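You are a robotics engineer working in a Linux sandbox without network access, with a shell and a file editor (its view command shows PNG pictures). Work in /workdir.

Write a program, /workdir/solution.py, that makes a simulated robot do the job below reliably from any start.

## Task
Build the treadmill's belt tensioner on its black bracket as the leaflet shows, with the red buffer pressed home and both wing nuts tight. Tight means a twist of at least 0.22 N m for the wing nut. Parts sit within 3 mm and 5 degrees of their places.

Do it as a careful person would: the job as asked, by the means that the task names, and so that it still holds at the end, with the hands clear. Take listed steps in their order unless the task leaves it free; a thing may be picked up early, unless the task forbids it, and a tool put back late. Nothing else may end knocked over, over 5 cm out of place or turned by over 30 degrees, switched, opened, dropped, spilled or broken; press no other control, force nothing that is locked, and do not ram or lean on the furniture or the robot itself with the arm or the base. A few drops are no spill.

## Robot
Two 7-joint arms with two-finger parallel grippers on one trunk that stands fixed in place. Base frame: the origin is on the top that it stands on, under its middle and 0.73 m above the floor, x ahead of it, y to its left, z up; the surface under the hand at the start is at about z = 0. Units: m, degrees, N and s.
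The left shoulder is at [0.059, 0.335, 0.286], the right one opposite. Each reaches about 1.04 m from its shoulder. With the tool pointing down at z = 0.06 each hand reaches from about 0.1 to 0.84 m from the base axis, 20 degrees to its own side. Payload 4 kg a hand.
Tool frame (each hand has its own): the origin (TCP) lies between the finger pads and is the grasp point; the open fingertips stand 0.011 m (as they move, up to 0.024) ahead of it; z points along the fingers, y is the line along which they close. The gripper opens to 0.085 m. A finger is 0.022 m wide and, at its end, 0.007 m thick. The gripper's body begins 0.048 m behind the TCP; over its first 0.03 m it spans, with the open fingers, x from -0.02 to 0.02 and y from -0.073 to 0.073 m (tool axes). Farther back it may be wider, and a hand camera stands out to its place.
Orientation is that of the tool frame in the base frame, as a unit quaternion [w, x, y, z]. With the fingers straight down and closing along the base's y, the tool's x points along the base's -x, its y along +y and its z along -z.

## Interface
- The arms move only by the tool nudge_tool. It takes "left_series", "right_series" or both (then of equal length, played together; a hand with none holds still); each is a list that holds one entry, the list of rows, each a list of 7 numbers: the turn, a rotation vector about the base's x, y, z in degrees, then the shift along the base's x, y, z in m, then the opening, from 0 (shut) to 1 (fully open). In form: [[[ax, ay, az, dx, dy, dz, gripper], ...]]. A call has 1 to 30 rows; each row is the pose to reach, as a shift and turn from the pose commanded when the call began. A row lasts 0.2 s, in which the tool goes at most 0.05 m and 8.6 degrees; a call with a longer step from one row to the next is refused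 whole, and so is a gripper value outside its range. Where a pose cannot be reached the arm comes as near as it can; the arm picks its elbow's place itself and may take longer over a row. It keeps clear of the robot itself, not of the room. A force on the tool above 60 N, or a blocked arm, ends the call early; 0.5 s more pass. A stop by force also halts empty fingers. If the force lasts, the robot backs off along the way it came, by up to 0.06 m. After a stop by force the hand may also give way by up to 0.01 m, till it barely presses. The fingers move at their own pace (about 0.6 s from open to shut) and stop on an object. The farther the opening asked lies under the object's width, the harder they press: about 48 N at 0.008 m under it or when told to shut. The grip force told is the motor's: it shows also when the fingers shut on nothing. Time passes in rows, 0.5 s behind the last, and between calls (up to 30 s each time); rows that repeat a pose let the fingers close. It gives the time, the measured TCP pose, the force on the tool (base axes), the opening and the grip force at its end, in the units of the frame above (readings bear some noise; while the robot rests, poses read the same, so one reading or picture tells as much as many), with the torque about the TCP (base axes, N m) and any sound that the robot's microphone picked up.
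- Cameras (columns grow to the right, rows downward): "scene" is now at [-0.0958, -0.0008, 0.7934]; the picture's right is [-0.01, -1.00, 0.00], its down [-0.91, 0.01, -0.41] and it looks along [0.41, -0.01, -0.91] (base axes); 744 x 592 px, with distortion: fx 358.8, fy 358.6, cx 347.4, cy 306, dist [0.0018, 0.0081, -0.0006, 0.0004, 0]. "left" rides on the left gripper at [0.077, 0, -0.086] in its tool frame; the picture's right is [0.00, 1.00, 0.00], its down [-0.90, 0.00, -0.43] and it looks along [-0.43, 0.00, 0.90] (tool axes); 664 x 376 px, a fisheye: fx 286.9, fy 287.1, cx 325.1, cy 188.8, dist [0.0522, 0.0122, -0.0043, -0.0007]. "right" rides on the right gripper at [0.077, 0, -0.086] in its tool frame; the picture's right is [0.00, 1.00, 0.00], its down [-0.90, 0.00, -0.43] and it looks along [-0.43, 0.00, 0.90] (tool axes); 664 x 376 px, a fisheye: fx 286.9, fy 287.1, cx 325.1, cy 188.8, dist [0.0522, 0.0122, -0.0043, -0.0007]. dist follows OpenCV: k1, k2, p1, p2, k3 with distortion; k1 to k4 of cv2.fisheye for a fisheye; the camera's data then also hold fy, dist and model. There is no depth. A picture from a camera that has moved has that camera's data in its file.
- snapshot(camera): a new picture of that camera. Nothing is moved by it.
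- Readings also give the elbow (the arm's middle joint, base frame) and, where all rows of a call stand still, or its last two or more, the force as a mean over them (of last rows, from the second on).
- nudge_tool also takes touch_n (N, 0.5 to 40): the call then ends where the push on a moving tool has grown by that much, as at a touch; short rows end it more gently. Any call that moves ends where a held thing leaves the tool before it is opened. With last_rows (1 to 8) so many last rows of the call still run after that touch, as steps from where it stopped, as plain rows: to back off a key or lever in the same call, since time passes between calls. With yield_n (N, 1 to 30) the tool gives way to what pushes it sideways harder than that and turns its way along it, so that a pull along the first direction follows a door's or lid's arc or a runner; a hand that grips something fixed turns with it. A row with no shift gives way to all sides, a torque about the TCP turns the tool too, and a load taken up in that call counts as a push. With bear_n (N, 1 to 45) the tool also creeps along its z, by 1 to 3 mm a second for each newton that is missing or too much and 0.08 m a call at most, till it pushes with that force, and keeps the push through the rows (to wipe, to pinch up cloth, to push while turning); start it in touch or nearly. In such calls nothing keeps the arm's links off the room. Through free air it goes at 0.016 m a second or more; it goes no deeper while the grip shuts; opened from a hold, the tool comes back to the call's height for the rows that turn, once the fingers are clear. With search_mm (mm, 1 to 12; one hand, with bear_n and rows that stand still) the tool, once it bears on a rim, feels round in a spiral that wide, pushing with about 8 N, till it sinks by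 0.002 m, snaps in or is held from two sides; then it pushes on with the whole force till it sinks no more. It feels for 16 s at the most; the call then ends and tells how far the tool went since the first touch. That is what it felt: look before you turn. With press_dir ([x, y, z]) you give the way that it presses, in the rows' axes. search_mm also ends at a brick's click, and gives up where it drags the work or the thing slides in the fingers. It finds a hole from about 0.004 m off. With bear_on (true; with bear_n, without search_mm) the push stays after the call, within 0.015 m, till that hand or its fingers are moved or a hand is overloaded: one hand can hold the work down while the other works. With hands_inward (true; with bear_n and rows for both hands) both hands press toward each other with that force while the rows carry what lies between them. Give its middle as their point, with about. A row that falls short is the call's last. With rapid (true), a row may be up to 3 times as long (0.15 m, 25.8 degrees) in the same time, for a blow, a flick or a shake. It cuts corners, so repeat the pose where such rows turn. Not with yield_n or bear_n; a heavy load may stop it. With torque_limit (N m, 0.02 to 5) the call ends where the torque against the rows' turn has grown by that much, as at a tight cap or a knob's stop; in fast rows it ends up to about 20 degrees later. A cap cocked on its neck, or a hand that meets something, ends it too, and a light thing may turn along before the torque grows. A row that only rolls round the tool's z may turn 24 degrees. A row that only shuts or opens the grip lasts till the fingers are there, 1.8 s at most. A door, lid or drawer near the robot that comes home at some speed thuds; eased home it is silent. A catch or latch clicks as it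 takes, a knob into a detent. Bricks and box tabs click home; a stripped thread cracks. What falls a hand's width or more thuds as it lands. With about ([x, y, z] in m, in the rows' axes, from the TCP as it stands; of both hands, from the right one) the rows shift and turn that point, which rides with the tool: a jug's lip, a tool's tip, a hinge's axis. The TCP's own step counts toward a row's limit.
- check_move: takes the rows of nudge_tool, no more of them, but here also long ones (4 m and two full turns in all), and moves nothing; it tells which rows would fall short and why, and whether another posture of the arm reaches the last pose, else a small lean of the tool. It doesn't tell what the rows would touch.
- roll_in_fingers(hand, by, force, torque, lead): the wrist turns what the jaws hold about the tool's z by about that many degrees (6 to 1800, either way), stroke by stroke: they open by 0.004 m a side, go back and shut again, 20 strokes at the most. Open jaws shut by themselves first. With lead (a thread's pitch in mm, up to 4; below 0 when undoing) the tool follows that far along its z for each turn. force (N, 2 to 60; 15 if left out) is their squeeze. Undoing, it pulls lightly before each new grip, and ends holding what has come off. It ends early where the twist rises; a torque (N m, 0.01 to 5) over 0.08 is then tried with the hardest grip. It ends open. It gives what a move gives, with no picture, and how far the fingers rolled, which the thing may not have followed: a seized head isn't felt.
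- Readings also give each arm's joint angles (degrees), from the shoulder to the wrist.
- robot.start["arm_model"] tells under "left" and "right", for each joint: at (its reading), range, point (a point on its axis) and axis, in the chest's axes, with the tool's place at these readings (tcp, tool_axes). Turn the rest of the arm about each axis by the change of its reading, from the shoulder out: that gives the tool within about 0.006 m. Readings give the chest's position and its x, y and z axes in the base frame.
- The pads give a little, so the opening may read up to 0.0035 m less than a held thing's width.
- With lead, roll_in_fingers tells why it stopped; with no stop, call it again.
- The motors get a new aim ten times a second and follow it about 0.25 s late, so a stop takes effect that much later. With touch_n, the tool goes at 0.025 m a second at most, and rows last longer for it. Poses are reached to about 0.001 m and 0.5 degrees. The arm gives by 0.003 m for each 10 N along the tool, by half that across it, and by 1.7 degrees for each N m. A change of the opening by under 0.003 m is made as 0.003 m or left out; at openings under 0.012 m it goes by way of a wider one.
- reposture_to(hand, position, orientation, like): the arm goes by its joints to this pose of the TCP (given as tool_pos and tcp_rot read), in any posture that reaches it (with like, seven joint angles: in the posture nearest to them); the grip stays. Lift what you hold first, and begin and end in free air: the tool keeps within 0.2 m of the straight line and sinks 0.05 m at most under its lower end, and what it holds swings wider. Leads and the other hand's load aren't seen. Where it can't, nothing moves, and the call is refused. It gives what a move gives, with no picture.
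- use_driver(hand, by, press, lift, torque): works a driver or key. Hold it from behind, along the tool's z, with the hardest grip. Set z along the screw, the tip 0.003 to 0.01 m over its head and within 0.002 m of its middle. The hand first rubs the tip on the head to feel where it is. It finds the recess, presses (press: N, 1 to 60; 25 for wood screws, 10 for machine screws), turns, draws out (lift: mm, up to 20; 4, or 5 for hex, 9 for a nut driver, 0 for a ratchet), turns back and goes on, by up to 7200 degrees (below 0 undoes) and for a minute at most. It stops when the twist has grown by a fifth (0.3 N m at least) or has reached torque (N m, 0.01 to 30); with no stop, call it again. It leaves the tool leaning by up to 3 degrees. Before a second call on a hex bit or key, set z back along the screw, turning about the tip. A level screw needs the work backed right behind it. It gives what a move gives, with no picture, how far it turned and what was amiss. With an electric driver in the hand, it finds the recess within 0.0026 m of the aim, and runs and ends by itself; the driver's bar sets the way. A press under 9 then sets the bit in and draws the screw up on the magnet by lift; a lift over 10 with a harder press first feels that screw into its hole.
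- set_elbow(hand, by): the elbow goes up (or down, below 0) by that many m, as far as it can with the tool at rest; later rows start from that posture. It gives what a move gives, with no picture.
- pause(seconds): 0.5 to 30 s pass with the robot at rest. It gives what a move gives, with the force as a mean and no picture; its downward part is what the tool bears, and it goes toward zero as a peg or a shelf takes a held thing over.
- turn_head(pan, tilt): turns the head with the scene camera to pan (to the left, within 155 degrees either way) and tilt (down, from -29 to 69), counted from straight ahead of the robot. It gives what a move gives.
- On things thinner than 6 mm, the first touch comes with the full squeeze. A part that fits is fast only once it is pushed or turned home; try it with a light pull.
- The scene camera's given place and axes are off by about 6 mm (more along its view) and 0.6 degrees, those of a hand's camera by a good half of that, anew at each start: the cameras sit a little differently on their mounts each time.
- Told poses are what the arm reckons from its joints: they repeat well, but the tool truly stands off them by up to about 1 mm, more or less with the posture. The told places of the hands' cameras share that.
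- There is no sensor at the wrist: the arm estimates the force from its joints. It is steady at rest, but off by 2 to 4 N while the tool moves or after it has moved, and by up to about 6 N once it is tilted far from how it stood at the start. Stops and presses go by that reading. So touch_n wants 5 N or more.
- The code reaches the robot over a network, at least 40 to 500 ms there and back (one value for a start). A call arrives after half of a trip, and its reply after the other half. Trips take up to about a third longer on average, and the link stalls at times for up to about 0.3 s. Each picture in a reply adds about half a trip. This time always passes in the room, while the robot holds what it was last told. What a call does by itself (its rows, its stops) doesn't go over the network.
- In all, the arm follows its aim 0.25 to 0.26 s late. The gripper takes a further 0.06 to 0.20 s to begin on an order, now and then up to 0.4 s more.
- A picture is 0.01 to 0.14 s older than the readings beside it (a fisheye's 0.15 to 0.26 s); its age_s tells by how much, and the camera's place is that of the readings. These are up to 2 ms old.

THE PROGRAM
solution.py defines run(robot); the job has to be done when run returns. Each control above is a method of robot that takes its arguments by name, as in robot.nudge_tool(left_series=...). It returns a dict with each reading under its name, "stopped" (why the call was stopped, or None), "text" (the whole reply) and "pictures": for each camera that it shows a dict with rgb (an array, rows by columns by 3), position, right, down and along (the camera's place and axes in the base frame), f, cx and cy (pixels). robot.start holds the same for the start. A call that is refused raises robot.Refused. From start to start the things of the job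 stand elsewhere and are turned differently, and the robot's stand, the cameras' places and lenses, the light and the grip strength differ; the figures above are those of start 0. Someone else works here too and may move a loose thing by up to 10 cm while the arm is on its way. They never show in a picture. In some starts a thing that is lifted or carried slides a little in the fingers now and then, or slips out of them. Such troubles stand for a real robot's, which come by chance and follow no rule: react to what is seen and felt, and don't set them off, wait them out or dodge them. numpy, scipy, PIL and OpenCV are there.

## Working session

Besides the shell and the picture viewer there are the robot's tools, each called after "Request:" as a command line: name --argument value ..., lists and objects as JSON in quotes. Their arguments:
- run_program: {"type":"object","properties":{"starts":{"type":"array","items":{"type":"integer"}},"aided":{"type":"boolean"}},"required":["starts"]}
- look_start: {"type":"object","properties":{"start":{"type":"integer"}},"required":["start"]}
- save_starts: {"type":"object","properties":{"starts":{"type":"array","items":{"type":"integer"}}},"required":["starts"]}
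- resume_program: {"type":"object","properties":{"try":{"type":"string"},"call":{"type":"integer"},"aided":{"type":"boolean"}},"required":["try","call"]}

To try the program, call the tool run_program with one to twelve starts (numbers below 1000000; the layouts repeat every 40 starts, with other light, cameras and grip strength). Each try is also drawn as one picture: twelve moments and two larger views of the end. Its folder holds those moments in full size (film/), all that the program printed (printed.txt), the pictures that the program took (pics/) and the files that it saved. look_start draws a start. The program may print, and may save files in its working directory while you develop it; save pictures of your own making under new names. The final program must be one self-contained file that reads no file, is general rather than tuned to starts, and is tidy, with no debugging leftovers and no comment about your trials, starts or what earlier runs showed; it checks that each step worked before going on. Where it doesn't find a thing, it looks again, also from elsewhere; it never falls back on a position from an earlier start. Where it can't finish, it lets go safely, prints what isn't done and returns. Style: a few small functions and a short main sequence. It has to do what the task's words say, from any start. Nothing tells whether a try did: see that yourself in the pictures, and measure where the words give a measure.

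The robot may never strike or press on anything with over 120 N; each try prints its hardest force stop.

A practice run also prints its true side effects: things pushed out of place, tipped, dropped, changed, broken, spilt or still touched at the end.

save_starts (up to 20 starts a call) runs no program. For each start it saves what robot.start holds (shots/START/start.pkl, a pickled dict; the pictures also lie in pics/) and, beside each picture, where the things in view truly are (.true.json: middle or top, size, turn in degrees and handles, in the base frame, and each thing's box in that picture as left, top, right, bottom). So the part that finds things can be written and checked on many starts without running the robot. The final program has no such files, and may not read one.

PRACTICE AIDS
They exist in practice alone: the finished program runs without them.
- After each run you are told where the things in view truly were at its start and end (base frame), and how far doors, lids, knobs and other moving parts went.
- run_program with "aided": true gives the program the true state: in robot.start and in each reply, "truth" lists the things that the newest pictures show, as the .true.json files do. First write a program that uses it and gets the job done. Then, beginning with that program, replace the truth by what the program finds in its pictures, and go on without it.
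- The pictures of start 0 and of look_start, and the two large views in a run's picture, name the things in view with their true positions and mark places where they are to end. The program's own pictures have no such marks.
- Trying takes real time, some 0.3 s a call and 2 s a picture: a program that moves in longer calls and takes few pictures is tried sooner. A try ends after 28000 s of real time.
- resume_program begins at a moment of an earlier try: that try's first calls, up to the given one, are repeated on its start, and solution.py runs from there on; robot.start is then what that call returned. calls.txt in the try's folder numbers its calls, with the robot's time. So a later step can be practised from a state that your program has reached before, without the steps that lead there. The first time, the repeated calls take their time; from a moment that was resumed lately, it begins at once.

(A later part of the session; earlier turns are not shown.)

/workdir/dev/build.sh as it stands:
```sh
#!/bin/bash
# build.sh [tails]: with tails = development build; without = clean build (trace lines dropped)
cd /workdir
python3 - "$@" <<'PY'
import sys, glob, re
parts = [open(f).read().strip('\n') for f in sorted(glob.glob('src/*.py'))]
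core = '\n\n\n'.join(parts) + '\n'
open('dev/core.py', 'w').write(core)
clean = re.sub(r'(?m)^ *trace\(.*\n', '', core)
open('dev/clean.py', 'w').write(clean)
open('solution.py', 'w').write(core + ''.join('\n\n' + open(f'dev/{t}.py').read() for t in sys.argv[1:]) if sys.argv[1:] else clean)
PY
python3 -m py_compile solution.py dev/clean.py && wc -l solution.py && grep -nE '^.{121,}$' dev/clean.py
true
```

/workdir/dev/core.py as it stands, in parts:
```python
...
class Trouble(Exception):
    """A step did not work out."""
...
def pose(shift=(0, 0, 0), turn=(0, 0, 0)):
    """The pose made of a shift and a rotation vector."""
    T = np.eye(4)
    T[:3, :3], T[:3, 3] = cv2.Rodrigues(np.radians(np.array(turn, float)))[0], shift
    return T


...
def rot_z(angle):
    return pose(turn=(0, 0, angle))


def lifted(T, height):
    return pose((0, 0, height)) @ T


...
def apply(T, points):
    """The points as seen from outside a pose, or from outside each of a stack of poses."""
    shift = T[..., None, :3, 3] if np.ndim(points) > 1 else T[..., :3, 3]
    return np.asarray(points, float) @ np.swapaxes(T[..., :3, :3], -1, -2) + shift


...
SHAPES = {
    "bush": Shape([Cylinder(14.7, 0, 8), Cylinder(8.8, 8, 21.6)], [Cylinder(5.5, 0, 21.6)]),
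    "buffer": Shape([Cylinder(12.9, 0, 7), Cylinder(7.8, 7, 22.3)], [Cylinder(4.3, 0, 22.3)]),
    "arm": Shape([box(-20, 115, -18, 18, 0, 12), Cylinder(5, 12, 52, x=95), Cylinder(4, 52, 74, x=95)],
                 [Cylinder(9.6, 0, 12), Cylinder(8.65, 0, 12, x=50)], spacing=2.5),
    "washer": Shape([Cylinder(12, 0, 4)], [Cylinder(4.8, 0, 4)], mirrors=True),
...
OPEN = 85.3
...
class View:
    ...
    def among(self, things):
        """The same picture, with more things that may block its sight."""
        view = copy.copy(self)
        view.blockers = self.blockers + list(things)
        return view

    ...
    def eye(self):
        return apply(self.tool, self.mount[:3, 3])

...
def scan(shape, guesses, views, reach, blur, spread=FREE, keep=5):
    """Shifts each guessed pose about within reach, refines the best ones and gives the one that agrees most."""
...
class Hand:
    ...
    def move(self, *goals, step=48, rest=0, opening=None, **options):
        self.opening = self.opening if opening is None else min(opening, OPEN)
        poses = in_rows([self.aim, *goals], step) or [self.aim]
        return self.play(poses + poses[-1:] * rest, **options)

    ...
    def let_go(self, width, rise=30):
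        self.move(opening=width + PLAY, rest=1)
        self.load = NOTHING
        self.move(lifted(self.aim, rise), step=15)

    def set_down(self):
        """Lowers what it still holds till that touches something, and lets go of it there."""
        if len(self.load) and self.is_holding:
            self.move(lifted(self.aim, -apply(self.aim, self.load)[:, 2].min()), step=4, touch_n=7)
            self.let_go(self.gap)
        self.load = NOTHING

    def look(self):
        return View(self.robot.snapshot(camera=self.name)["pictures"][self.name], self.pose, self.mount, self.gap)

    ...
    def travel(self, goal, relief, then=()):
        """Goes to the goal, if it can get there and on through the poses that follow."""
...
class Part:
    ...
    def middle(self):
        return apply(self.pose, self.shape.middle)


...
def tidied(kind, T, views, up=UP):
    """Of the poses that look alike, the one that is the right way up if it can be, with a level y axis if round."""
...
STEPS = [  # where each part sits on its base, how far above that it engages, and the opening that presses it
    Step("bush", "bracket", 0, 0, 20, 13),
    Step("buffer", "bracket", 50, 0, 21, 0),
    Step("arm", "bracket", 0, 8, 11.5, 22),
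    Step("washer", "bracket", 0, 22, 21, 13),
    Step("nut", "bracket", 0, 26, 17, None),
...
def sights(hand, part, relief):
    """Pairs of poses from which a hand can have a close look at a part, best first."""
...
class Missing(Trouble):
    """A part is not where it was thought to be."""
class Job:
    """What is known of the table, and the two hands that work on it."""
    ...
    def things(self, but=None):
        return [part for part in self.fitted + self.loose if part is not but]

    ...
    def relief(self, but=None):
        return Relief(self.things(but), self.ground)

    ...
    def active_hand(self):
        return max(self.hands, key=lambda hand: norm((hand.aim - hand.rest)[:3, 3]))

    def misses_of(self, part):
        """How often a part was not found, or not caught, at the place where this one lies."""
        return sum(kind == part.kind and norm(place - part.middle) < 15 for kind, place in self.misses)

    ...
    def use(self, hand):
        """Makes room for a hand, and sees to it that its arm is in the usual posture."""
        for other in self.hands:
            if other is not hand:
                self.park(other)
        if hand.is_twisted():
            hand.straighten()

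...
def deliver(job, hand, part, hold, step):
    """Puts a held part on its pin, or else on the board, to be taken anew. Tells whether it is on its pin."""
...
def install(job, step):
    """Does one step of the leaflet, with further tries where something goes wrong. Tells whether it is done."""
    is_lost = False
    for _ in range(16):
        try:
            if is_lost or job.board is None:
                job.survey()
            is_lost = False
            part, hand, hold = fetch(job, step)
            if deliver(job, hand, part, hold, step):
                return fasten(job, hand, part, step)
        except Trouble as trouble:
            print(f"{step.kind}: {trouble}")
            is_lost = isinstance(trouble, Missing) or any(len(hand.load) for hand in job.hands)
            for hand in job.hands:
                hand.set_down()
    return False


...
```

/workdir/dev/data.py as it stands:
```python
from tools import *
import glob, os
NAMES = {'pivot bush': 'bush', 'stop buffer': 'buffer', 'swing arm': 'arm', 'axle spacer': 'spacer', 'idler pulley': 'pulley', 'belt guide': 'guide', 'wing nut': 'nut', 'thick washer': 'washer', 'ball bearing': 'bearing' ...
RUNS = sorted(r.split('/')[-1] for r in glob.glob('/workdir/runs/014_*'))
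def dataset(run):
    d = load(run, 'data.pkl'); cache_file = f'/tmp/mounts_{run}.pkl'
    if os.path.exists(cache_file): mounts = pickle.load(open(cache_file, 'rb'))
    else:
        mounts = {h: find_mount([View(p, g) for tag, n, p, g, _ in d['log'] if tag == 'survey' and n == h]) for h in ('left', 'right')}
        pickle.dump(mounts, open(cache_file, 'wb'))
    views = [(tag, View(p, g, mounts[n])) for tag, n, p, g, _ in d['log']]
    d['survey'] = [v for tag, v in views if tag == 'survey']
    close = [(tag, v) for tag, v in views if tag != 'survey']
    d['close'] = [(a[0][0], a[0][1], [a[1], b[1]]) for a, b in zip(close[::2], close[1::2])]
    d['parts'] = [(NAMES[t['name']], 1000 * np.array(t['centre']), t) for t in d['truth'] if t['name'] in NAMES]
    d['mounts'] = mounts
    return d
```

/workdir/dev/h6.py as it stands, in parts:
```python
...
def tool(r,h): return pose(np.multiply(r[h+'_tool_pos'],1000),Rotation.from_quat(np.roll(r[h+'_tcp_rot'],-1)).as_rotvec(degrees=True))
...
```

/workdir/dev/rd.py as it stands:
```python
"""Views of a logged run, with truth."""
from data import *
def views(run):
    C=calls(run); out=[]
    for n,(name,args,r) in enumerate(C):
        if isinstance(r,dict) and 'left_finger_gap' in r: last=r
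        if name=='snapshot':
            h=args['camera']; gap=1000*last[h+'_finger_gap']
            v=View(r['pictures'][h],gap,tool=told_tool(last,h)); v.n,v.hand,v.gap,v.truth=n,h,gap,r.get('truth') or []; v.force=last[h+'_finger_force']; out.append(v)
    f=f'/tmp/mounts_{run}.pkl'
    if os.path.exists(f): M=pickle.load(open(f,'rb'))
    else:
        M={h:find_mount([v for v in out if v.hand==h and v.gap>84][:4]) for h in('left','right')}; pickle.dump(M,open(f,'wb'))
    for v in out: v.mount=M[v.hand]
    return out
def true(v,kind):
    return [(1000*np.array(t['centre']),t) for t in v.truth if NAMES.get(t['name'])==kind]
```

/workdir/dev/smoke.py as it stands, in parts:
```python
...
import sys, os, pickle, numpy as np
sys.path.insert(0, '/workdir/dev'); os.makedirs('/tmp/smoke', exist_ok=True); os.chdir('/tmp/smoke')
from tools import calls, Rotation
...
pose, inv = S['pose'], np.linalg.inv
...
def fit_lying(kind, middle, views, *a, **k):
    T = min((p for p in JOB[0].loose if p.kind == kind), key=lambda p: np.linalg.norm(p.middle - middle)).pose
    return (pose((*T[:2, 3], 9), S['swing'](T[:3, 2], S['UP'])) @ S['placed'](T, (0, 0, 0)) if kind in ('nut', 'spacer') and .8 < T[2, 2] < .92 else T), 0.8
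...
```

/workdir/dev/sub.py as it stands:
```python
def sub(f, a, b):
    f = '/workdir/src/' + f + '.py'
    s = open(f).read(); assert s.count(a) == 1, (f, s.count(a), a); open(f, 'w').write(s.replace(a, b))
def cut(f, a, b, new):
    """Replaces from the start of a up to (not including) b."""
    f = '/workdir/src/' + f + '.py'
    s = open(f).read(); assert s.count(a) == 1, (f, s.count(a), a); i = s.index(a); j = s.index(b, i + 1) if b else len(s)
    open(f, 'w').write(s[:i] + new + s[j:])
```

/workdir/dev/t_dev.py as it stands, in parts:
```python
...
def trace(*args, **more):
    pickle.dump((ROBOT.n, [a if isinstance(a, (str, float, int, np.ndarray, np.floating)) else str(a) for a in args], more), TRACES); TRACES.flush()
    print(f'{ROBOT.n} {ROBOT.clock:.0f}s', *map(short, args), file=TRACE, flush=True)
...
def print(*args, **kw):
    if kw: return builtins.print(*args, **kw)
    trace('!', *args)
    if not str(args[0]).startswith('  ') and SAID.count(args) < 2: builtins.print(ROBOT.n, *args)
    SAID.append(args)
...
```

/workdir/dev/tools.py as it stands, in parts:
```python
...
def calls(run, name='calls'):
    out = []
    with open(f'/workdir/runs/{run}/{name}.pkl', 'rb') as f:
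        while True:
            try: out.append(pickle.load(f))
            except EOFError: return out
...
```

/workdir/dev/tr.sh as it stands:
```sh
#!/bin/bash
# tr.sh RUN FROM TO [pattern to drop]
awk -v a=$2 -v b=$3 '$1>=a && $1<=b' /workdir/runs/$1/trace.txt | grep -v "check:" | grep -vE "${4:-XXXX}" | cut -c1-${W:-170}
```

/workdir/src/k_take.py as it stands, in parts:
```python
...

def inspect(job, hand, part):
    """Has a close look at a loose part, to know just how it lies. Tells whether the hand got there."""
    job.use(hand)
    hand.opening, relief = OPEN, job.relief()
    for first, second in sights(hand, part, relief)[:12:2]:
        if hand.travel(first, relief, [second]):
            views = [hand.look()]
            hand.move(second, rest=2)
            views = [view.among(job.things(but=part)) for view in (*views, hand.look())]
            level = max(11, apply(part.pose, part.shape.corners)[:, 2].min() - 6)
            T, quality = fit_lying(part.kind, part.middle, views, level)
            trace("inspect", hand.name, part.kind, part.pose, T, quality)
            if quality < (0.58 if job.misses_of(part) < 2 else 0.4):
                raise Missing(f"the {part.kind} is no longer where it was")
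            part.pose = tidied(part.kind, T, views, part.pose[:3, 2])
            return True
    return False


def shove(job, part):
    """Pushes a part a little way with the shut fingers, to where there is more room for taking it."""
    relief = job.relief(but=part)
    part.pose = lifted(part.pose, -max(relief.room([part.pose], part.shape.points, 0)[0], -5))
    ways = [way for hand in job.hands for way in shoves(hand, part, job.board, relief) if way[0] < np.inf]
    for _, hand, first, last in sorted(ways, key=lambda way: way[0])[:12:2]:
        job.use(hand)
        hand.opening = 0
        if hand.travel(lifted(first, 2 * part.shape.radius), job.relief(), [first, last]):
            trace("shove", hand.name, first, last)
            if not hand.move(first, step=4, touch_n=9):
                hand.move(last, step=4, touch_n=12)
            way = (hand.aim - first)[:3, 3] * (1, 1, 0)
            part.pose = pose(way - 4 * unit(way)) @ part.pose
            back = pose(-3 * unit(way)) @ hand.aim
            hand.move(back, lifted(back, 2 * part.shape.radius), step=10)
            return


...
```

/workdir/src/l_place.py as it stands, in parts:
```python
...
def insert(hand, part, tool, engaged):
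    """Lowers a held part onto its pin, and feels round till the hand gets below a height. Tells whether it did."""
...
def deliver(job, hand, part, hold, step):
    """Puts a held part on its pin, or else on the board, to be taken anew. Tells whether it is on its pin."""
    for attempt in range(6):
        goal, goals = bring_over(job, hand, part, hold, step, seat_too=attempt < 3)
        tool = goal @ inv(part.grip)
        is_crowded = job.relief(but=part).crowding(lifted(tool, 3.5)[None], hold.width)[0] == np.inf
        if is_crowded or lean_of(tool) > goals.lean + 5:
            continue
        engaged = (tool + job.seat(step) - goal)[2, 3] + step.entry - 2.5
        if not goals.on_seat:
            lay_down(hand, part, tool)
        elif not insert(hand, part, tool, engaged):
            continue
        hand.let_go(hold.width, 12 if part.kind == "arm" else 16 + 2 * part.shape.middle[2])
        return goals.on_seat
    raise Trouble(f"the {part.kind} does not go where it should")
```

```bash
cd /workdir && cat > dev/e57.py <<'EOF'
"""Scan restricted to the pin. Negatives: own hover pictures; positives: those of the next step."""
from rd import *
import glob
for f in sorted(glob.glob('/workdir/runs/027*/calls.pkl'))[int(sys.argv[1])::2]:
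    run=f.split('/')[-2]; Tr=calls(run,'trace'); V=views(run); H=[]; k=0
    class R: start=calls(run)[0][2]
    for i,(c,a,m) in enumerate(Tr):
        if a[0]=='fetch': st=m
        if a[0]=='held' and Tr[i+1][1][0]=='base': last=(c,a[1],m['grip'],st,Tr[i+1][1][1])
        if a[0]=='FITTED': H.append(last)
    job=Job(R); out=[]
    for k,step in enumerate(STEPS):
        res=[]
        for j in (k,k+1):
            if j>11: continue
            c,kind,grip,st,moved=H[j]; job.fitted=[Part(a,T) for a,T in st['fitted']][:k+1]
            vs=[v for v in V if v.n<=c][-4:]; vs=[v.among([(SHAPES[kind],v.tool@grip),*job.fitted]) for v in (vs[0],vs[2])]
            seat=job.seat(step); part=Part(step.kind,lifted(seat,step.entry/2))
            guesses=[part.pose@rot_z(y) for y in range(0,180 if step.kind=='nut' else 1,10)]
            T,q=scan(part.shape,guesses,vs,(2,2,step.entry/2+1),1,(1,1,2,2,2,10))
            res.append(f"{q:.2f}({(T-seat)[2,3]:.0f})")
        out.append(step.kind[:3]+' '+'>'.join(res))
    print(run[9:],' '.join(out),flush=True)
EOF
export OMP_NUM_THREADS=1; (dev/py e57.py 0 > /tmp/a0 2>&1 & dev/py e57.py 1 > /tmp/a1 2>&1; wait); cat /tmp/a0 /tmp/a1
```

```text
281 bus 0.12(21)>0.82(-0) buf 0.09(-0)>0.89(1) arm 0.21(2)>0.85(0) was 0.39(1)>0.85(0) nut 0.32(-0)>0.57(-2) spa 0.29(33)>0.82(1) bea 0.28(-1)>0.83(1) pul 0.30(-0)>0.73(2) bea 0.57(-3)>0.94(0) was 0.77(-1)>0.85(-0) nut 0.40(-3)>0.36(7) gui 0.31(0)
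285 bus 0.08(18)>0.81(-0) buf 0.08(-0)>0.77(2) arm 0.17(10)>0.86(-0) was 0.38(-1)>0.92(0) nut 0.33(-1)>0.79(1) spa 0.26(1)>0.83(1) bea 0.32(-0)>0.88(2) pul 0.30(9)>0.69(2) bea 0.48(-3)>0.88(1) was 0.68(-2)>0.82(-1) nut 0.39(2)>0.00(-1) gui 0.25(-1)
288 bus 0.12(14)>0.77(1) buf 0.09(-1)>0.77(0) arm 0.23(2)>0.80(-0) was 0.38(3)>0.79(0) nut 0.30(-2)>0.47(2) spa 0.33(31)>0.81(1) bea 0.30(-1)>0.75(-1) pul 0.23(8)>0.70(2) bea 0.40(1)>0.91(-1) was 0.72(-4)>0.82(0) nut 0.36(-4)>0.45(-2) gui 0.24(-2)
290 bus 0.13(15)>0.81(-1) buf 0.12(0)>0.88(2) arm 0.20(-3)>0.87(0) was 0.37(-0)>0.93(0) nut 0.36(0)>0.79(0) spa 0.23(9)>0.82(1) bea 0.35(-2)>0.83(2) pul 0.33(4)>0.69(2) bea 0.47(-3)>0.61(3) was 0.66(1)>0.79(-1) nut 0.42(1)>0.00(-1) gui 0.27(-4)
294 bus 0.13(15)>0.84(-1) buf 0.10(-0)>0.84(1) arm 0.26(3)>0.84(0) was 0.38(-0)>0.91(-1) nut 0.32(-2)>0.77(0) spa 0.26(5)>0.84(1) bea 0.32(-1)>0.91(1) pul 0.29(-2)>0.75(2) bea 0.54(-3)>0.89(-0) was 0.70(-3)>0.84(-1) nut 0.41(1)>0.00(-1) gui 0.23(-2)
302 bus 0.13(16)>0.80(-0) buf 0.08(-1)>0.82(2) arm 0.26(3)>0.84(-0) was 0.38(1)>0.91(0) nut 0.31(2)>0.54(1) spa 0.25(32)>0.83(1) bea 0.32(-1)>0.79(-1) pul 0.25(2)>0.71(2) bea 0.42(2)>0.90(0) was 0.65(-2)>0.74(-1) nut 0.34(-2)>0.47(6) gui 0.07(0)
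284 bus 0.13(17)>0.83(1) buf 0.11(-1)>0.80(2) arm 0.25(4)>0.86(-1) was 0.33(-1)>0.90(-0) nut 0.30(0)>0.48(16) spa 0.27(32)>0.82(0) bea 0.34(-2)>0.89(1) pul 0.31(-0)>0.69(1) bea 0.40(-0)>0.84(1) was 0.63(-2)>0.80(0) nut 0.41(2)>0.73(1) gui 0.14(10)
286 bus 0.17(18)>0.84(-0) buf 0.14(1)>0.74(2) arm 0.17(10)>0.88(-0) was 0.36(-1)>0.79(1) nut 0.32(0)>0.59(8) spa 0.36(29)>0.74(3) bea 0.34(-1)>0.82(1) pul 0.32(7)>0.67(2) bea 0.45(-3)>0.78(-2) was 0.66(-2)>0.75(-2) nut 0.37(19)>0.00(-1) gui 0.25(-3)
289 bus 0.14(7)>0.68(0) buf 0.09(-1)>0.78(1) arm 0.22(1)>0.79(-1) was 0.30(2)>0.74(-1) nut 0.27(-3)>0.76(0) spa 0.27(38)>0.73(-0) bea 0.29(-0)>0.71(-1) pul 0.29(10)>0.63(1) bea 0.38(-0)>0.76(-1) was 0.70(-3)>0.74(-1) nut 0.32(-1)>0.67(1) gui 0.07(15)
291 bus 0.11(20)>0.85(-0) buf 0.09(0)>0.73(-2) arm 0.28(1)>0.86(-0) was 0.39(-1)>0.91(0) nut 0.38(-1)>0.65(7) spa 0.23(3)>0.79(2) bea 0.27(-0)>0.78(1) pul 0.26(9)>0.62(1) bea 0.34(3)>0.71(2) was 0.72(-4)>0.75(2) nut 0.33(1)>0.00(-1) gui 0.23(-2)
297 bus 0.12(22)>0.83(-0) buf 0.09(2)>0.83(-1) arm 0.25(4)>0.88(0) was 0.34(-2)>0.89(0) nut 0.36(-0)>0.81(1) spa 0.26(4)>0.83(2) bea 0.29(0)>0.81(1) pul 0.27(-0)>0.65(2) bea 0.48(-3)>0.74(-2) was 0.70(-2)>0.77(-1) nut 0.39(1)>0.00(-1) gui 0.23(0)
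313 bus 0.14(18)>0.82(-1) buf 0.10(1)>0.30(-1) arm 0.25(11)>0.87(-0) was 0.35(-1)>0.90(1) nut 0.34(-1)>0.79(-1) spa 0.29(17)>0.80(-1) bea 0.29(-1)>0.87(1) pul 0.30(0)>0.68(2) bea 0.49(-3)>0.78(-2) was 0.74(-2)>0.77(-0) nut 0.35(-2)>0.73(2) gui 0.13(11)
```

```bash
cd /workdir && cat > /tmp/p.py <<'EOF'
import sys; sys.path.insert(0,'/workdir/dev')
from sub import *
cut('src/k_take.py','def inspect(','def shove(','''def close_views(job, hand, part):
    """Two pictures of a part from close by, or none if the hand cannot get there."""
    job.use(hand)
    hand.opening, relief = OPEN, job.relief()
    for first, second in sights(hand, part, relief)[:12:2]:
        if hand.travel(first, relief, [second]):
            views = [hand.look()]
            hand.move(second, rest=2)
            return [view.among(job.things(but=part)) for view in (*views, hand.look())]
    return []


def inspect(job, hand, part):
    """Has a close look at a loose part, to know just how it lies. Tells whether the hand got there."""
    views = close_views(job, hand, part)
    if not views:
        return False
    level = max(11, apply(part.pose, part.shape.corners)[:, 2].min() - 6)
    T, quality = fit_lying(part.kind, part.middle, views, level)
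    trace("inspect", hand.name, part.kind, part.pose, T, quality)
    if quality < (0.58 if job.misses_of(part) < 2 else 0.4):
        raise Missing(f"the {part.kind} is no longer where it was")
    if part.kind == "washer" and quality < 0.65 and quality < fit_lying("nut", part.middle, views, level)[1]:
        raise Missing("what looked like a washer is a wing nut")
    part.pose = tidied(part.kind, T, views, part.pose[:3, 2])
    return True


''')
sub('src/l_place.py','''        hand.let_go(hold.width, 12 if part.kind == "arm" else 16 + 2 * part.shape.middle[2])
        return goals.on_seat
    raise Trouble(f"the {part.kind} does not go where it should")
''','''        was_held = hand.is_holding
        hand.let_go(hold.width, 12 if part.kind == "arm" else 16 + 2 * part.shape.middle[2])
        if not was_held:
            raise Missing(f"the {part.kind} has slipped out of the fingers")
        return goals.on_seat
    raise Trouble(f"the {part.kind} does not go where it should")


def find_on_pin(job, hand, part, step):
    """Looks whether a part that has left the fingers too soon has come to sit on its pin all the same."""
    part.pose = lifted(job.seat(step), step.entry / 2)
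    guesses = [part.pose @ rot_z(yaw) for yaw in range(0, 180 if part.kind == "nut" else 1, 10)]
    views = close_views(job, hand, part)
    part.pose, quality = scan(part.shape, guesses, views, (2, 2, step.entry / 2), 1, (1, 1, 2, 2, 2, 10)) if views else (part.pose, 0)
    trace("on pin", inv(job.seat(step)) @ part.pose, quality)
    return quality > 0.6
''')
EOF
python3 /tmp/p.py; cat dev/sub.py; cat dev/t_dev.py; cat dev/smoke.py | head -80
```

```text
def sub(f, a, b):
    f = '/workdir/src/' + f + '.py'
    s = open(f).read(); assert s.count(a) == 1, (f, s.count(a), a); open(f, 'w').write(s.replace(a, b))
def cut(f, a, b, new):
    """Replaces from the start of a up to (not including) b."""
    f = '/workdir/src/' + f + '.py'
    s = open(f).read(); assert s.count(a) == 1, (f, s.count(a), a); i = s.index(a); j = s.index(b, i + 1) if b else len(s)
    open(f, 'w').write(s[:i] + new + s[j:])
ROBOT = None
def short(x):
    if isinstance(x, np.ndarray) and x.shape == (4, 4):
        return '<' + short(x[:3, 3]) + ' ' + short(turn_of(x)) + '>'
    if isinstance(x, np.ndarray): return ','.join(f'{v:.1f}' for v in x)
    return f'{x:.2f}' if isinstance(x, (float, np.floating)) else str(x)
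TRACE = open('trace.txt', 'w')
TRACES = open('trace.pkl', 'wb')
def trace(*args, **more):
    pickle.dump((ROBOT.n, [a if isinstance(a, (str, float, int, np.ndarray, np.floating)) else str(a) for a in args], more), TRACES); TRACES.flush()
    print(f'{ROBOT.n} {ROBOT.clock:.0f}s', *map(short, args), file=TRACE, flush=True)
import builtins, traceback
SAID = []
def print(*args, **kw):
    if kw: return builtins.print(*args, **kw)
    trace('!', *args)
    if not str(args[0]).startswith('  ') and SAID.count(args) < 2: builtins.print(ROBOT.n, *args)
    SAID.append(args)
plain_run = run
def run(robot):
    global ROBOT
    ROBOT = Logged(robot); t0 = time.time()
    try: plain_run(ROBOT)
    except Exception as e: print('CRASH', repr(e)); traceback.print_exc(file=TRACE)
    finally: trace('end real', time.time() - t0, 'cpu', time.process_time())

plain_fetch = fetch
def fetch(job, step):
    trace('fetch', step.kind, board=job.board, loose=[(p.kind, p.pose) for p in job.loose], fitted=[(p.kind, p.pose) for p in job.fitted])
    return plain_fetch(job, step)
"""Runs solution.py against a crude stand-in robot with vision stubbed out, to catch slips in the code."""
import sys, os, pickle, numpy as np
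sys.path.insert(0, '/workdir/dev'); os.makedirs('/tmp/smoke', exist_ok=True); os.chdir('/tmp/smoke')
from tools import calls, Rotation
import e5
S = {'__name__': 'solution'}; exec(compile(open('/workdir/solution.py').read(), 'solution.py', 'exec'), S)
pose, inv = S['pose'], np.linalg.inv
run = '014_start' + (sys.argv[1] if len(sys.argv) > 1 else '63'); ref = e5.setup(run); C = calls(run)
pic = next(c[2]['pictures']['right'] for c in C if c[0] == 'snapshot' and c[1]['camera'] == 'right')
class Fake:
    class Refused(Exception): pass
    def __init__(self):
        self.start = C[0][2]; self.r = dict(self.start); self.strokes = 0
        self.T = {h: pose(np.multiply(self.r[h + '_tool_pos'], 1000), Rotation.from_quat(np.roll(self.r[h + '_tcp_rot'], -1)).as_rotvec(degrees=True)) for h in ('left', 'right')}
    def reply(self, stopped=None):
        for h, T in self.T.items():
            self.r[h + '_tool_pos'] = T[:3, 3] / 1000; self.r[h + '_tcp_rot'] = np.roll(Rotation.from_matrix(T[:3, :3]).as_quat(), 1)
        return dict(self.r, stopped=stopped, text='', heard='snap')
    def nudge_tool(self, touch_n=None, torque_limit=None, **series):
        (key, (rows,)), = series.items(); h = key[:-7]; rows = np.array(rows); assert 1 <= len(rows) <= 30 and (0 <= rows[:, 6]).all() and (rows[:, 6] <= 1).all()
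        full = np.vstack([np.zeros(7), rows]); assert np.linalg.norm(np.diff(full[:, 3:6], axis=0), axis=1).max() <= .05
        R = Rotation.from_rotvec(full[:, :3], degrees=True); assert np.degrees((R[1:] * R[:-1].inv()).magnitude()).max() <= 8.6
        row, stopped, o = rows[-1], None, rows[-1][6] * 85.3
        if torque_limit:
            self.strokes += 1
            if self.strokes % 13 in (12, 0): row, stopped = rows[0], 'torque'
        if touch_n and sys._getframe(1).f_code.co_name != 'x' and any(f.name.startswith('press') for f in __import__('traceback').extract_stack()): row = row + [0, 0, 0, 0, 0, 0.004, 0]; stopped = 'line'
        if any(f.name == 'bear_down' for f in __import__('traceback').extract_stack()): row = row * [0, 0, 0, 0, 0, 0, 1]; stopped = 'x'
        self.T[h] = S['placed'](pose(turn=row[:3]) @ self.T[h], self.T[h][:3, 3] + 1000 * row[3:6])
        was = 1000 * self.r[h + '_finger_gap']
        if o < was - 9.5 or o > was: self.r[h + '_finger_gap'] = (16 if o == 0 and (was > 40 or abs(was - 16) < .01) and any(f.name == "screw" for f in __import__("traceback").extract_stack()) else o + 6 if o < was and any(f.name == 'grip' for f in __import__('traceback').extract_stack()) else o) / 1000; self.r[h + '_finger_force'] = 30 * (o < was)
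        return self.reply(stopped)
    def check_move(self, **k): return {'text': ''}
    def reposture_to(self, hand, position, orientation, like):
        self.T[hand] = pose(np.multiply(position, 1000), Rotation.from_quat(np.roll(orientation, -1)).as_rotvec(degrees=True)); return self.reply()
    def snapshot(self, camera):
        M = self.T[camera] @ S['MOUNT']
        return dict(self.reply(), pictures={camera: dict(pic, position=M[:3, 3] / 1000, right=M[:3, 0], down=M[:3, 1], along=M[:3, 2])})
real = dict(S); Job = S['Job']; JOB = []
init = Job.__init__
def remember(self, robot): init(self, robot); JOB.append(self)
Job.__init__ = remember
def refine(shape, start, views, *a, **k): real['refine'](shape, start, views, *a[:1], widths=(2,)); return start
S['refine'] = refine; S['agreement'] = lambda *a: (real['agreement'](*a), 0.8)[1]; S['find_mount'] = lambda v: S['MOUNT'].copy()
S['scan'] = lambda shape, guesses, *a, **k: (guesses[0], 0.7)
def fit_lying(kind, middle, views, *a, **k):
    T = min((p for p in JOB[0].loose if p.kind == kind), key=lambda p: np.linalg.norm(p.middle - middle)).pose
    return (pose((*T[:2, 3], 9), S['swing'](T[:3, 2], S['UP'])) @ S['placed'](T, (0, 0, 0)) if kind in ('nut', 'spacer') and .8 < T[2, 2] < .92 else T), 0.8
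S['fit_lying'] = fit_lying; S['shows_holes'] = lambda T, v: 0
S['Overview'].find_board = lambda self: ref.board; S['Overview'].keep_to = lambda self, b: None
S['Overview'].find_parts = lambda self, *a: JOB[0].loose or [S['Part'](p.kind, p.pose) for p in ref.loose]
S['run'](Fake()); print('fitted', len(JOB[0].fitted) - 1)
if os.path.exists('trace.txt'): os.system('grep -A30 Traceback trace.txt | tail -8')Traceback (most recent call last):
  File "/tmp/p.py", line 3, in <module>
    cut('src/k_take.py','def inspect(','def shove(','''def close_views(job, hand, part):
    ~~~^^^^^^^^^^^^^^^^^^^^^^^^^^^^^^^^^^^^^^^^^^^^^^^^^^^^^^^^^^^^^^^^^^^^^^^^^^^^^^^^^
        """Two pictures of a part from close by, or none if the hand cannot get there."""
        ^^^^^^^^^^^^^^^^^^^^^^^^^^^^^^^^^^^^^^^^^^^^^^^^^^^^^^^^^^^^^^^^^^^^^^^^^^^^^^^^^
    ...<25 lines>...
    
    
    ''')
    ^^^^
  File "/workdir/dev/sub.py", line 7, in cut
    s = open(f).read(); assert s.count(a) == 1, (f, s.count(a), a); i = s.index(a); j = s.index(b, i + 1) if b else len(s)
        ~~~~^^^
FileNotFoundError: [Errno 2] No such file or directory: '/workdir/src/src/k_take.py.py'
```

```bash
cd /workdir && cat > /tmp/p.py <<'EOF'
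import sys; sys.path.insert(0,'/workdir/dev')
from sub import *
cut('k_take','def inspect(','def shove(','''def close_views(job, hand, part):
    """Two pictures of a part from close by, or none if the hand cannot get there."""
    job.use(hand)
    hand.opening, relief = OPEN, job.relief()
    for first, second in sights(hand, part, relief)[:12:2]:
        if hand.travel(first, relief, [second]):
            views = [hand.look()]
            hand.move(second, rest=2)
            return [view.among(job.things(but=part)) for view in (*views, hand.look())]
    return []


def inspect(job, hand, part):
    """Has a close look at a loose part, to know just how it lies. Tells whether the hand got there."""
    views = close_views(job, hand, part)
    if not views:
        return False
    level = max(11, apply(part.pose, part.shape.corners)[:, 2].min() - 6)
    T, quality = fit_lying(part.kind, part.middle, views, level)
    trace("inspect", hand.name, part.kind, part.pose, T, quality)
    if quality < (0.58 if job.misses_of(part) < 2 else 0.4):
        raise Missing(f"the {part.kind} is no longer where it was")
    if part.kind == "washer" and quality < 0.65 and quality < fit_lying("nut", part.middle, views, level)[1]:
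        raise Missing("what looked like a washer is a wing nut")
    part.pose = tidied(part.kind, T, views, part.pose[:3, 2])
    return True


''')
sub('l_place','''        hand.let_go(hold.width, 12 if part.kind == "arm" else 16 + 2 * part.shape.middle[2])
        return goals.on_seat
    raise Trouble(f"the {part.kind} does not go where it should")
''','''        was_held = hand.is_holding
        hand.let_go(hold.width, 12 if part.kind == "arm" else 16 + 2 * part.shape.middle[2])
        if not was_held:
            raise Missing(f"the {part.kind} has slipped out of the fingers")
        return goals.on_seat
    raise Trouble(f"the {part.kind} does not go where it should")


def is_on_pin(job, hand, part, step):
    """Looks whether a part sits on its pin, at any height."""
    part.pose = lifted(job.seat(step), step.entry / 2)
    views = close_views(job, hand, part)
    if not views:
        return False
    guesses = [part.pose @ rot_z(yaw) for yaw in range(0, 180 if part.kind == "nut" else 1, 10)]
    part.pose, quality = scan(part.shape, guesses, views, (2, 2, step.entry / 2), 1, (1, 1, 2, 2, 2, 10))
    trace("on pin", inv(job.seat(step)) @ part.pose, quality)
    return quality > 0.6


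def place(job, hand, part, hold, step):
    """Delivers a held part, and tells whether it is on its pin. One that gets away may have fallen right onto it."""
    try:
        return deliver(job, hand, part, hold, step)
    except Trouble as trouble:
        trace("!", str(trouble))
        hand.set_down()
        if not is_on_pin(job, hand, part, step):
            raise Missing(trouble) from trouble
        return True
''')
sub('n_main','if deliver(job, hand, part, hold, step):','if place(job, hand, part, hold, step):')
sub('n_main','''            is_lost = isinstance(trouble, Missing) or any(len(hand.load) for hand in job.hands)
            for hand in job.hands:
                hand.set_down()
''','''            is_lost = isinstance(trouble, Missing)
''')
EOF
python3 /tmp/p.py; dev/build.sh t_log t_dev; export OMP_NUM_THREADS=1; (dev/py smoke.py 63 & dev/py smoke.py 77; wait) 2>&1 | tail
```

```text
1716 solution.py
fitted 12
fitted 12
```

```bash
cd /workdir && cat > dev/e58.py <<'EOF'
"""is_holding just before the let_go that follows an insert (finger force of last peck/push/laid call)."""
from rd import *
import glob, collections
R=collections.defaultdict(list)
for f in sorted(glob.glob('/workdir/runs/02[67]*/calls.pkl')):
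    run=f.split('/')[-2]; Tr=calls(run,'trace'); C=calls(run)
    for i,(c,a,m) in enumerate(Tr):
        if a[0]=='plan': hand=a[1]
        if a[0]=='fetch': kind=a[1]
        if a[0] in('peck','push','laid') and Tr[i+1][1][0] not in('peck','push','wiggle'):
            r=C[c][2]; R[kind].append((round(r[hand+'_finger_force'],1),run[9:],c))
for k,v in R.items(): print(k,len(v),sorted(v)[:5])
EOF
dev/py e58.py; dev/tr.sh 027_start290 0 2000 | grep -nE "!|FITTED" | head -30
```

```text
bush 26 [(23.9, '286', 57), (26.0, '263', 56), (26.4, '290', 56), (26.9, '218', 56), (28.4, '302', 56)]
buffer 26 [(5.5, '162', 88), (7.7, '285', 168), (13.5, '302', 95), (15.6, '285', 196), (16.8, '279', 130)]
arm 27 [(30.4, '286', 161), (31.2, '263', 129), (31.8, '286', 125), (32.3, '279', 168), (32.6, '218', 154)]
washer 48 [(0.0, '290', 671), (26.0, '302', 520), (27.0, '285', 666), (31.3, '290', 181), (32.0, '302', 168)]
nut 112 [(0.7, '235', 579), (26.2, '279', 574), (26.7, '279', 270), (27.4, '263', 351), (27.8, '286', 597)]
spacer 26 [(25.4, '279', 365), (27.0, '263', 469), (27.9, '263', 440), (27.9, '290', 325), (28.4, '188', 371)]
bearing 48 [(31.3, '290', 364), (31.8, '302', 396), (32.1, '290', 446), (33.6, '236', 474), (34.7, '253', 496)]
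pulley 28 [(31.9, '279', 447), (32.4, '302', 440), (35.4, '290', 406), (35.5, '236', 436), (35.8, '281', 474)]
guide 41 [(29.6, '286', 693), (29.8, '263', 979), (29.8, '279', 658), (30.8, '263', 1032), (30.9, '218', 1008)]
12:64 148s FITTED bush
27:106 230s FITTED buffer
51:155 323s FITTED arm
62:189 374s FITTED washer
93:291 646s !    STOP 291 nudge_tool stopped in row 16 (right hand): the torque grew by the amount asked; the commanded pose is now the measured one
95:294 651s !    STOP 294 nudge_tool stopped in row 3 (right hand): the torque grew by the amount asked; the commanded pose is now the measured one
98:298 656s FITTED nut
110:334 721s FITTED spacer
129:380 811s FITTED bearing
144:417 874s !    STOP 417 nudge_tool stopped in row 9 (left hand): the held thing left the tool; the commanded pose is now the measured one
145:419 876s FITTED pulley
161:458 939s FITTED bearing
168:481 971s !    STOP 481 nudge_tool stopped in row 6 (left hand): the held thing left the tool; the commanded pose is now the measured one
169:481 971s ! washer: the left hand was stopped on its way
173:516 1042s ! washer: the washer is no longer where it was
177:551 1108s ! washer: the washer is no longer where it was
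181:584 1170s ! washer: the washer is no longer where it was
186:624 1260s ! washer: the washer could not be taken as it lay
190:637 1292s ! washer: the washer could not be taken as it lay
193:642 1299s ! washer: the washer could not be taken as it lay
202:670 1346s !    STOP 670 nudge_tool stopped in row 5 (left hand): the held thing left the tool; the commanded pose is now the measured one
206:679 1364s FITTED washer
208:679 1364s ! nut: no nut is to be seen
242:813 1700s !    STOP 813 nudge_tool stopped in row 16 (left hand): the torque grew by the amount asked; the commanded pose is now the measured one
244:816 1705s !    STOP 816 nudge_tool stopped in row 2 (left hand): the torque grew by the amount asked; the commanded pose is now the measured one
247:820 1710s FITTED nut
265:865 1786s FITTED guide
```

```bash
cd /workdir && cat > dev/t_pin.py <<'EOF'
plain_place = place
def place(job, hand, part, hold, step):
    ok = plain_place(job, hand, part, hold, step)
    if ok:
        keep = part.pose
        trace('PIN+', step.kind)
        is_on_pin(job, hand, part, step)
        trace('PIN keep', inv(job.seat(step)) @ keep)
    return ok
plain_install = install
def install(job, step):
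    if job.board is not None:
        trace('PIN-', step.kind)
        is_on_pin(job, job.active_hand(), Part(step.kind, np.eye(4)), step)
    return plain_install(job, step)
EOF
dev/build.sh t_log t_dev t_pin; export OMP_NUM_THREADS=1; dev/py smoke.py 63 | tail -3
```

```text
1733 solution.py
fitted 12
```

Request:
run_program --starts '[290,281,285,313]' --aided true

```text
start 290: the program ran to its end; ended at 1581 s after 817 calls; force stops 0; side effects: none; picture: runs/028_start290/film.png
truly, at the start (base frame, m): pivot bush middle [0.108, 0.058, 0.011], turned -82.0 degrees; swing arm middle [0.227, 0.22, 0.05], turned -54.0 degrees; thick washer middle [0.33, 0.15, 0.019], turned -90.0 degrees; axle spacer middle [0.118, -0.02, 0.006], turned -161.0 degrees; ball bearing middle [0.17, -0.22, 0.022], turned -90.0 degrees; idler pulley middle [0.249, -0.187, 0.023], turned 113.0 degrees; ball bearing middle [0.335, -0.22, 0.022], turned -90.0 degrees; thick washer middle [0.33, -0.145, 0.019], turned -90.0 degrees; belt guide middle [0.023, -0.202, 0.031], turned -168.0 degrees; stop buffer middle [0.135, 0.252, 0.021], turned -45.0 degrees; wing nut middle [0.352, 0.093, 0.017], turned -164.0 degrees; wing nut middle [0.343, -0.095, 0.017], turned -36.0 degrees; tensioner leaflet middle [0.55, 0.2, 0.133], turned -90.0 degrees; peg tin middle [0.56, -0.21, 0.02], turned -90.0 degrees; tensioner parts board middle [0.285, 0.0, 0.011], turned -90.0 degrees; peg middle [0.54, -0.3, 0.008], turned -6.0 degrees
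truly, at the end (base frame, m): swing arm middle [0.202, 0.006, 0.062], turned -91.0 degrees; thick washer middle [0.202, 0.053, 0.041], turned -83.0 degrees; idler pulley middle [0.202, -0.042, 0.063], turned 105.0 degrees; ball bearing middle [0.201, -0.042, 0.073], turned -94.0 degrees; thick washer middle [0.201, -0.042, 0.079], turned -101.0 degrees; belt guide middle [0.202, -0.085, 0.048], turned -90.0 degrees; stop buffer middle [0.202, 0.003, 0.029], turned 39.0 degrees; wing nut middle [0.202, 0.053, 0.053], turned -136.0 degrees; wing nut middle [0.201, -0.042, 0.092], turned -76.0 degrees; teal t-shirt middle [0.482, -0.678, 0.022], its own corners (two of the hem, then the upper outer ends) [[0.524, -0.698, 0.001], [0.489, -0.664, 0.022], [0.566, -0.745, 0.003], [0.514, -0.604, 0.001]], the middle of its top edge [0.382, -0.756, 0.004], 24% lying open; serviette middle [0.04, -0.773, 0.017], its own corners [[0.043, -0.704, 0.003], [-0.029, -0.76, 0.001], [0.02, -0.909, 0.001], [0.12, -0.77, 0.001]], 34% lying open

start 281: the program ran to its end; ended at 1207 s after 781 calls; force stops 0; side effects: none; picture: runs/028_start281/film.png
truly, at the start (base frame, m): pivot bush middle [0.155, 0.209, 0.011], turned -116.0 degrees; swing arm middle [0.268, 0.157, 0.05], turned 103.0 degrees; thick washer middle [0.38, 0.1, 0.019], turned -90.0 degrees; axle spacer middle [0.17, -0.088, 0.006], turned -6.0 degrees; ball bearing middle [0.22, -0.27, 0.022], turned -90.0 degrees; idler pulley middle [0.087, -0.192, 0.014], turned 129.0 degrees; ball bearing middle [0.385, -0.27, 0.022], turned -90.0 degrees; thick washer middle [0.38, -0.195, 0.019], turned -90.0 degrees; belt guide middle [0.262, -0.342, 0.04], turned 110.0 degrees;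 stop buffer middle [0.2, 0.149, 0.021], turned -56.0 degrees; wing nut middle [0.358, 0.065, 0.017], turned -177.0 degrees; wing nut middle [0.35, -0.138, 0.017], turned 152.0 degrees; tensioner leaflet middle [0.6, 0.15, 0.133], turned -90.0 degrees; peg tin middle [0.61, -0.26, 0.02], turned -90.0 degrees; peg middle [0.59, -0.35, 0.008], turned -6.0 degrees; peg middle [0.595, -0.405, 0.008], turned 5.0 degrees
truly, at the end (base frame, m): swing arm middle [0.251, -0.042, 0.062], turned -92.0 degrees; thick washer middle [0.252, 0.005, 0.041], turned -77.0 degrees; idler pulley middle [0.25, -0.089, 0.063], turned 109.0 degrees; ball bearing middle [0.25, -0.089, 0.073], turned -64.0 degrees; thick washer middle [0.25, -0.089, 0.079], turned -69.0 degrees; belt guide middle [0.25, -0.133, 0.048], turned 89.0 degrees; stop buffer middle [0.251, -0.045, 0.029], turned -73.0 degrees; wing nut middle [0.252, 0.005, 0.053], turned -143.0 degrees; wing nut middle [0.25, -0.089, 0.092], turned -136.0 degrees; teal t-shirt middle [0.532, -0.728, 0.022], its own corners (two of the hem, then the upper outer ends) [[0.574, -0.748, 0.001], [0.539, -0.714, 0.022], [0.616, -0.795, 0.003], [0.564, -0.654, 0.001]], the middle of its top edge [0.432, -0.806, 0.004], 24% lying open; serviette middle [0.09, -0.823, 0.017], its own corners [[0.093, -0.754, 0.003], [0.021, -0.81, 0.001], [0.07, -0.959, 0.001], [0.17, -0.82, 0.001]], 34% lying open

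start 285: the program ran to its end; ended at 1785 s after 893 calls; force stops 1, the hardest at 60 N; side effects: none; picture: runs/028_start285/film.png
truly, at the start (base frame, m): pivot bush middle [0.151, 0.224, 0.011], turned 84.0 degrees; swing arm middle [0.248, 0.106, 0.046], turned 77.0 degrees; thick washer middle [0.38, 0.05, 0.019], turned -90.0 degrees; axle spacer middle [0.288, -0.256, 0.015], turned -61.0 degrees; ball bearing middle [0.22, -0.32, 0.022], turned -90.0 degrees; idler pulley middle [0.106, -0.077, 0.014], turned -129.0 degrees; ball bearing middle [0.385, -0.32, 0.022], turned -90.0 degrees; thick washer middle [0.38, -0.245, 0.019], turned -90.0 degrees; belt guide middle [0.182, -0.381, 0.04], turned -128.0 degrees; stop buffer middle [0.078, 0.076, 0.012], turned -2.0 degrees; wing nut middle [0.433, -0.003, 0.017], turned 58.0 degrees; wing nut middle [0.457, -0.312, 0.017], turned 107.0 degrees; tensioner leaflet middle [0.602, 0.127, 0.133], turned -90.0 degrees; peg middle [0.59, -0.4, 0.008], turned -6.0 degrees; peg middle [0.595, -0.455, 0.008], turned 5.0 degrees; peg tin middle [0.61, -0.31, 0.02], turned -90.0 degrees
truly, at the end (base frame, m): swing arm middle [0.252, -0.095, 0.062], turned -91.0 degrees; thick washer middle [0.251, -0.047, 0.041], turned -113.0 degrees; idler pulley middle [0.251, -0.143, 0.063], turned -121.0 degrees; ball bearing middle [0.251, -0.142, 0.073], turned -54.0 degrees; thick washer middle [0.252, -0.142, 0.079], turned -57.0 degrees; belt guide middle [0.251, -0.186, 0.048], turned -90.0 degrees; wing nut middle [0.252, -0.047, 0.053], turned -81.0 degrees; wing nut middle [0.251, -0.142, 0.092], turned -136.0 degrees; teal t-shirt middle [0.532, -0.778, 0.022], its own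 corners (two of the hem, then the upper outer ends) [[0.574, -0.798, 0.001], [0.539, -0.764, 0.022], [0.616, -0.845, 0.003], [0.564, -0.704, 0.001]], the middle of its top edge [0.432, -0.856, 0.004], 24% lying open; serviette middle [0.09, -0.873, 0.017], its own corners [[0.093, -0.804, 0.003], [0.021, -0.86, 0.001], [0.07, -1.009, 0.001], [0.17, -0.87, 0.001]], 34% lying open
371 spacer: the spacer is no longer where it was
531 pulley: the left hand was stopped on its way

start 313: the program ran to its end; ended at 1848 s after 1180 calls; force stops 0; side effects: none; picture: runs/028_start313/film.png
truly, at the start (base frame, m): pivot bush middle [0.026, 0.224, 0.011], turned -58.0 degrees; swing arm middle [0.22, 0.344, 0.046], turned 77.0 degrees; thick washer middle [0.38, 0.2, 0.019], turned -90.0 degrees; axle spacer middle [0.137, -0.03, 0.006], turned -79.0 degrees; ball bearing middle [0.22, -0.17, 0.022], turned -90.0 degrees; idler pulley middle [0.141, 0.083, 0.014], turned 46.0 degrees; ball bearing middle [0.385, -0.17, 0.022], turned -90.0 degrees; thick washer middle [0.38, -0.095, 0.019], turned -90.0 degrees; belt guide middle [0.232, -0.229, 0.04], turned 73.0 degrees; stop buffer middle [0.131, 0.202, 0.012], turned -48.0 degrees; wing nut middle [0.439, 0.258, 0.017], turned -81.0 degrees; wing nut middle [0.482, -0.026, 0.017], turned 157.0 degrees; peg tin middle [0.61, -0.16, 0.02], turned -90.0 degrees; tensioner parts board middle [0.335, 0.05, 0.011], turned -90.0 degrees; tensioner leaflet middle [0.606, 0.228, 0.133], turned -90.0 degrees; peg middle [0.59, -0.25, 0.008], turned -6.0 degrees
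truly, at the end (base frame, m): pivot bush middle [0.251, 0.106, 0.028], turned 126.0 degrees; swing arm middle [0.25, 0.058, 0.062], turned -92.0 degrees; thick washer middle [0.252, 0.105, 0.041], turned -113.0 degrees; idler pulley middle [0.249, 0.011, 0.063], turned 74.0 degrees; ball bearing middle [0.249, 0.011, 0.072], turned -90.0 degrees; thick washer middle [0.249, 0.011, 0.079], turned -87.0 degrees; belt guide middle [0.255, -0.051, 0.038], turned -91.0 degrees; stop buffer middle [0.251, 0.055, 0.029], turned -53.0 degrees; wing nut middle [0.251, 0.105, 0.053], turned -147.0 degrees; wing nut middle [0.249, 0.01, 0.092], turned 119.0 degrees; serviette middle [0.09, -0.723, 0.017], its own corners [[0.093, -0.654, 0.003], [0.021, -0.71, 0.001], [0.07, -0.859, 0.001], [0.17, -0.72, 0.001]], 34% lying open; teal t-shirt middle [0.532, -0.628, 0.022], its own corners (two of the hem, then the upper outer ends) [[0.574, -0.648, 0.001], [0.539, -0.614, 0.022], [0.616, -0.695, 0.003], [0.564, -0.554, 0.001]], the middle of its top edge [0.432, -0.706, 0.004], 24% lying open
648 nut: the right hand was stopped on its way
822 guide: the guide is not on its pin
850 guide: no guide is to be seen
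883 guide: the guide is no longer where it was
911 guide: no guide is to be seen
972 guide: the guide is no longer where it was
1033 guide: the guide could not be taken as it lay
1038 guide: the guide could not be taken as it lay
1180 Not done: guide
```

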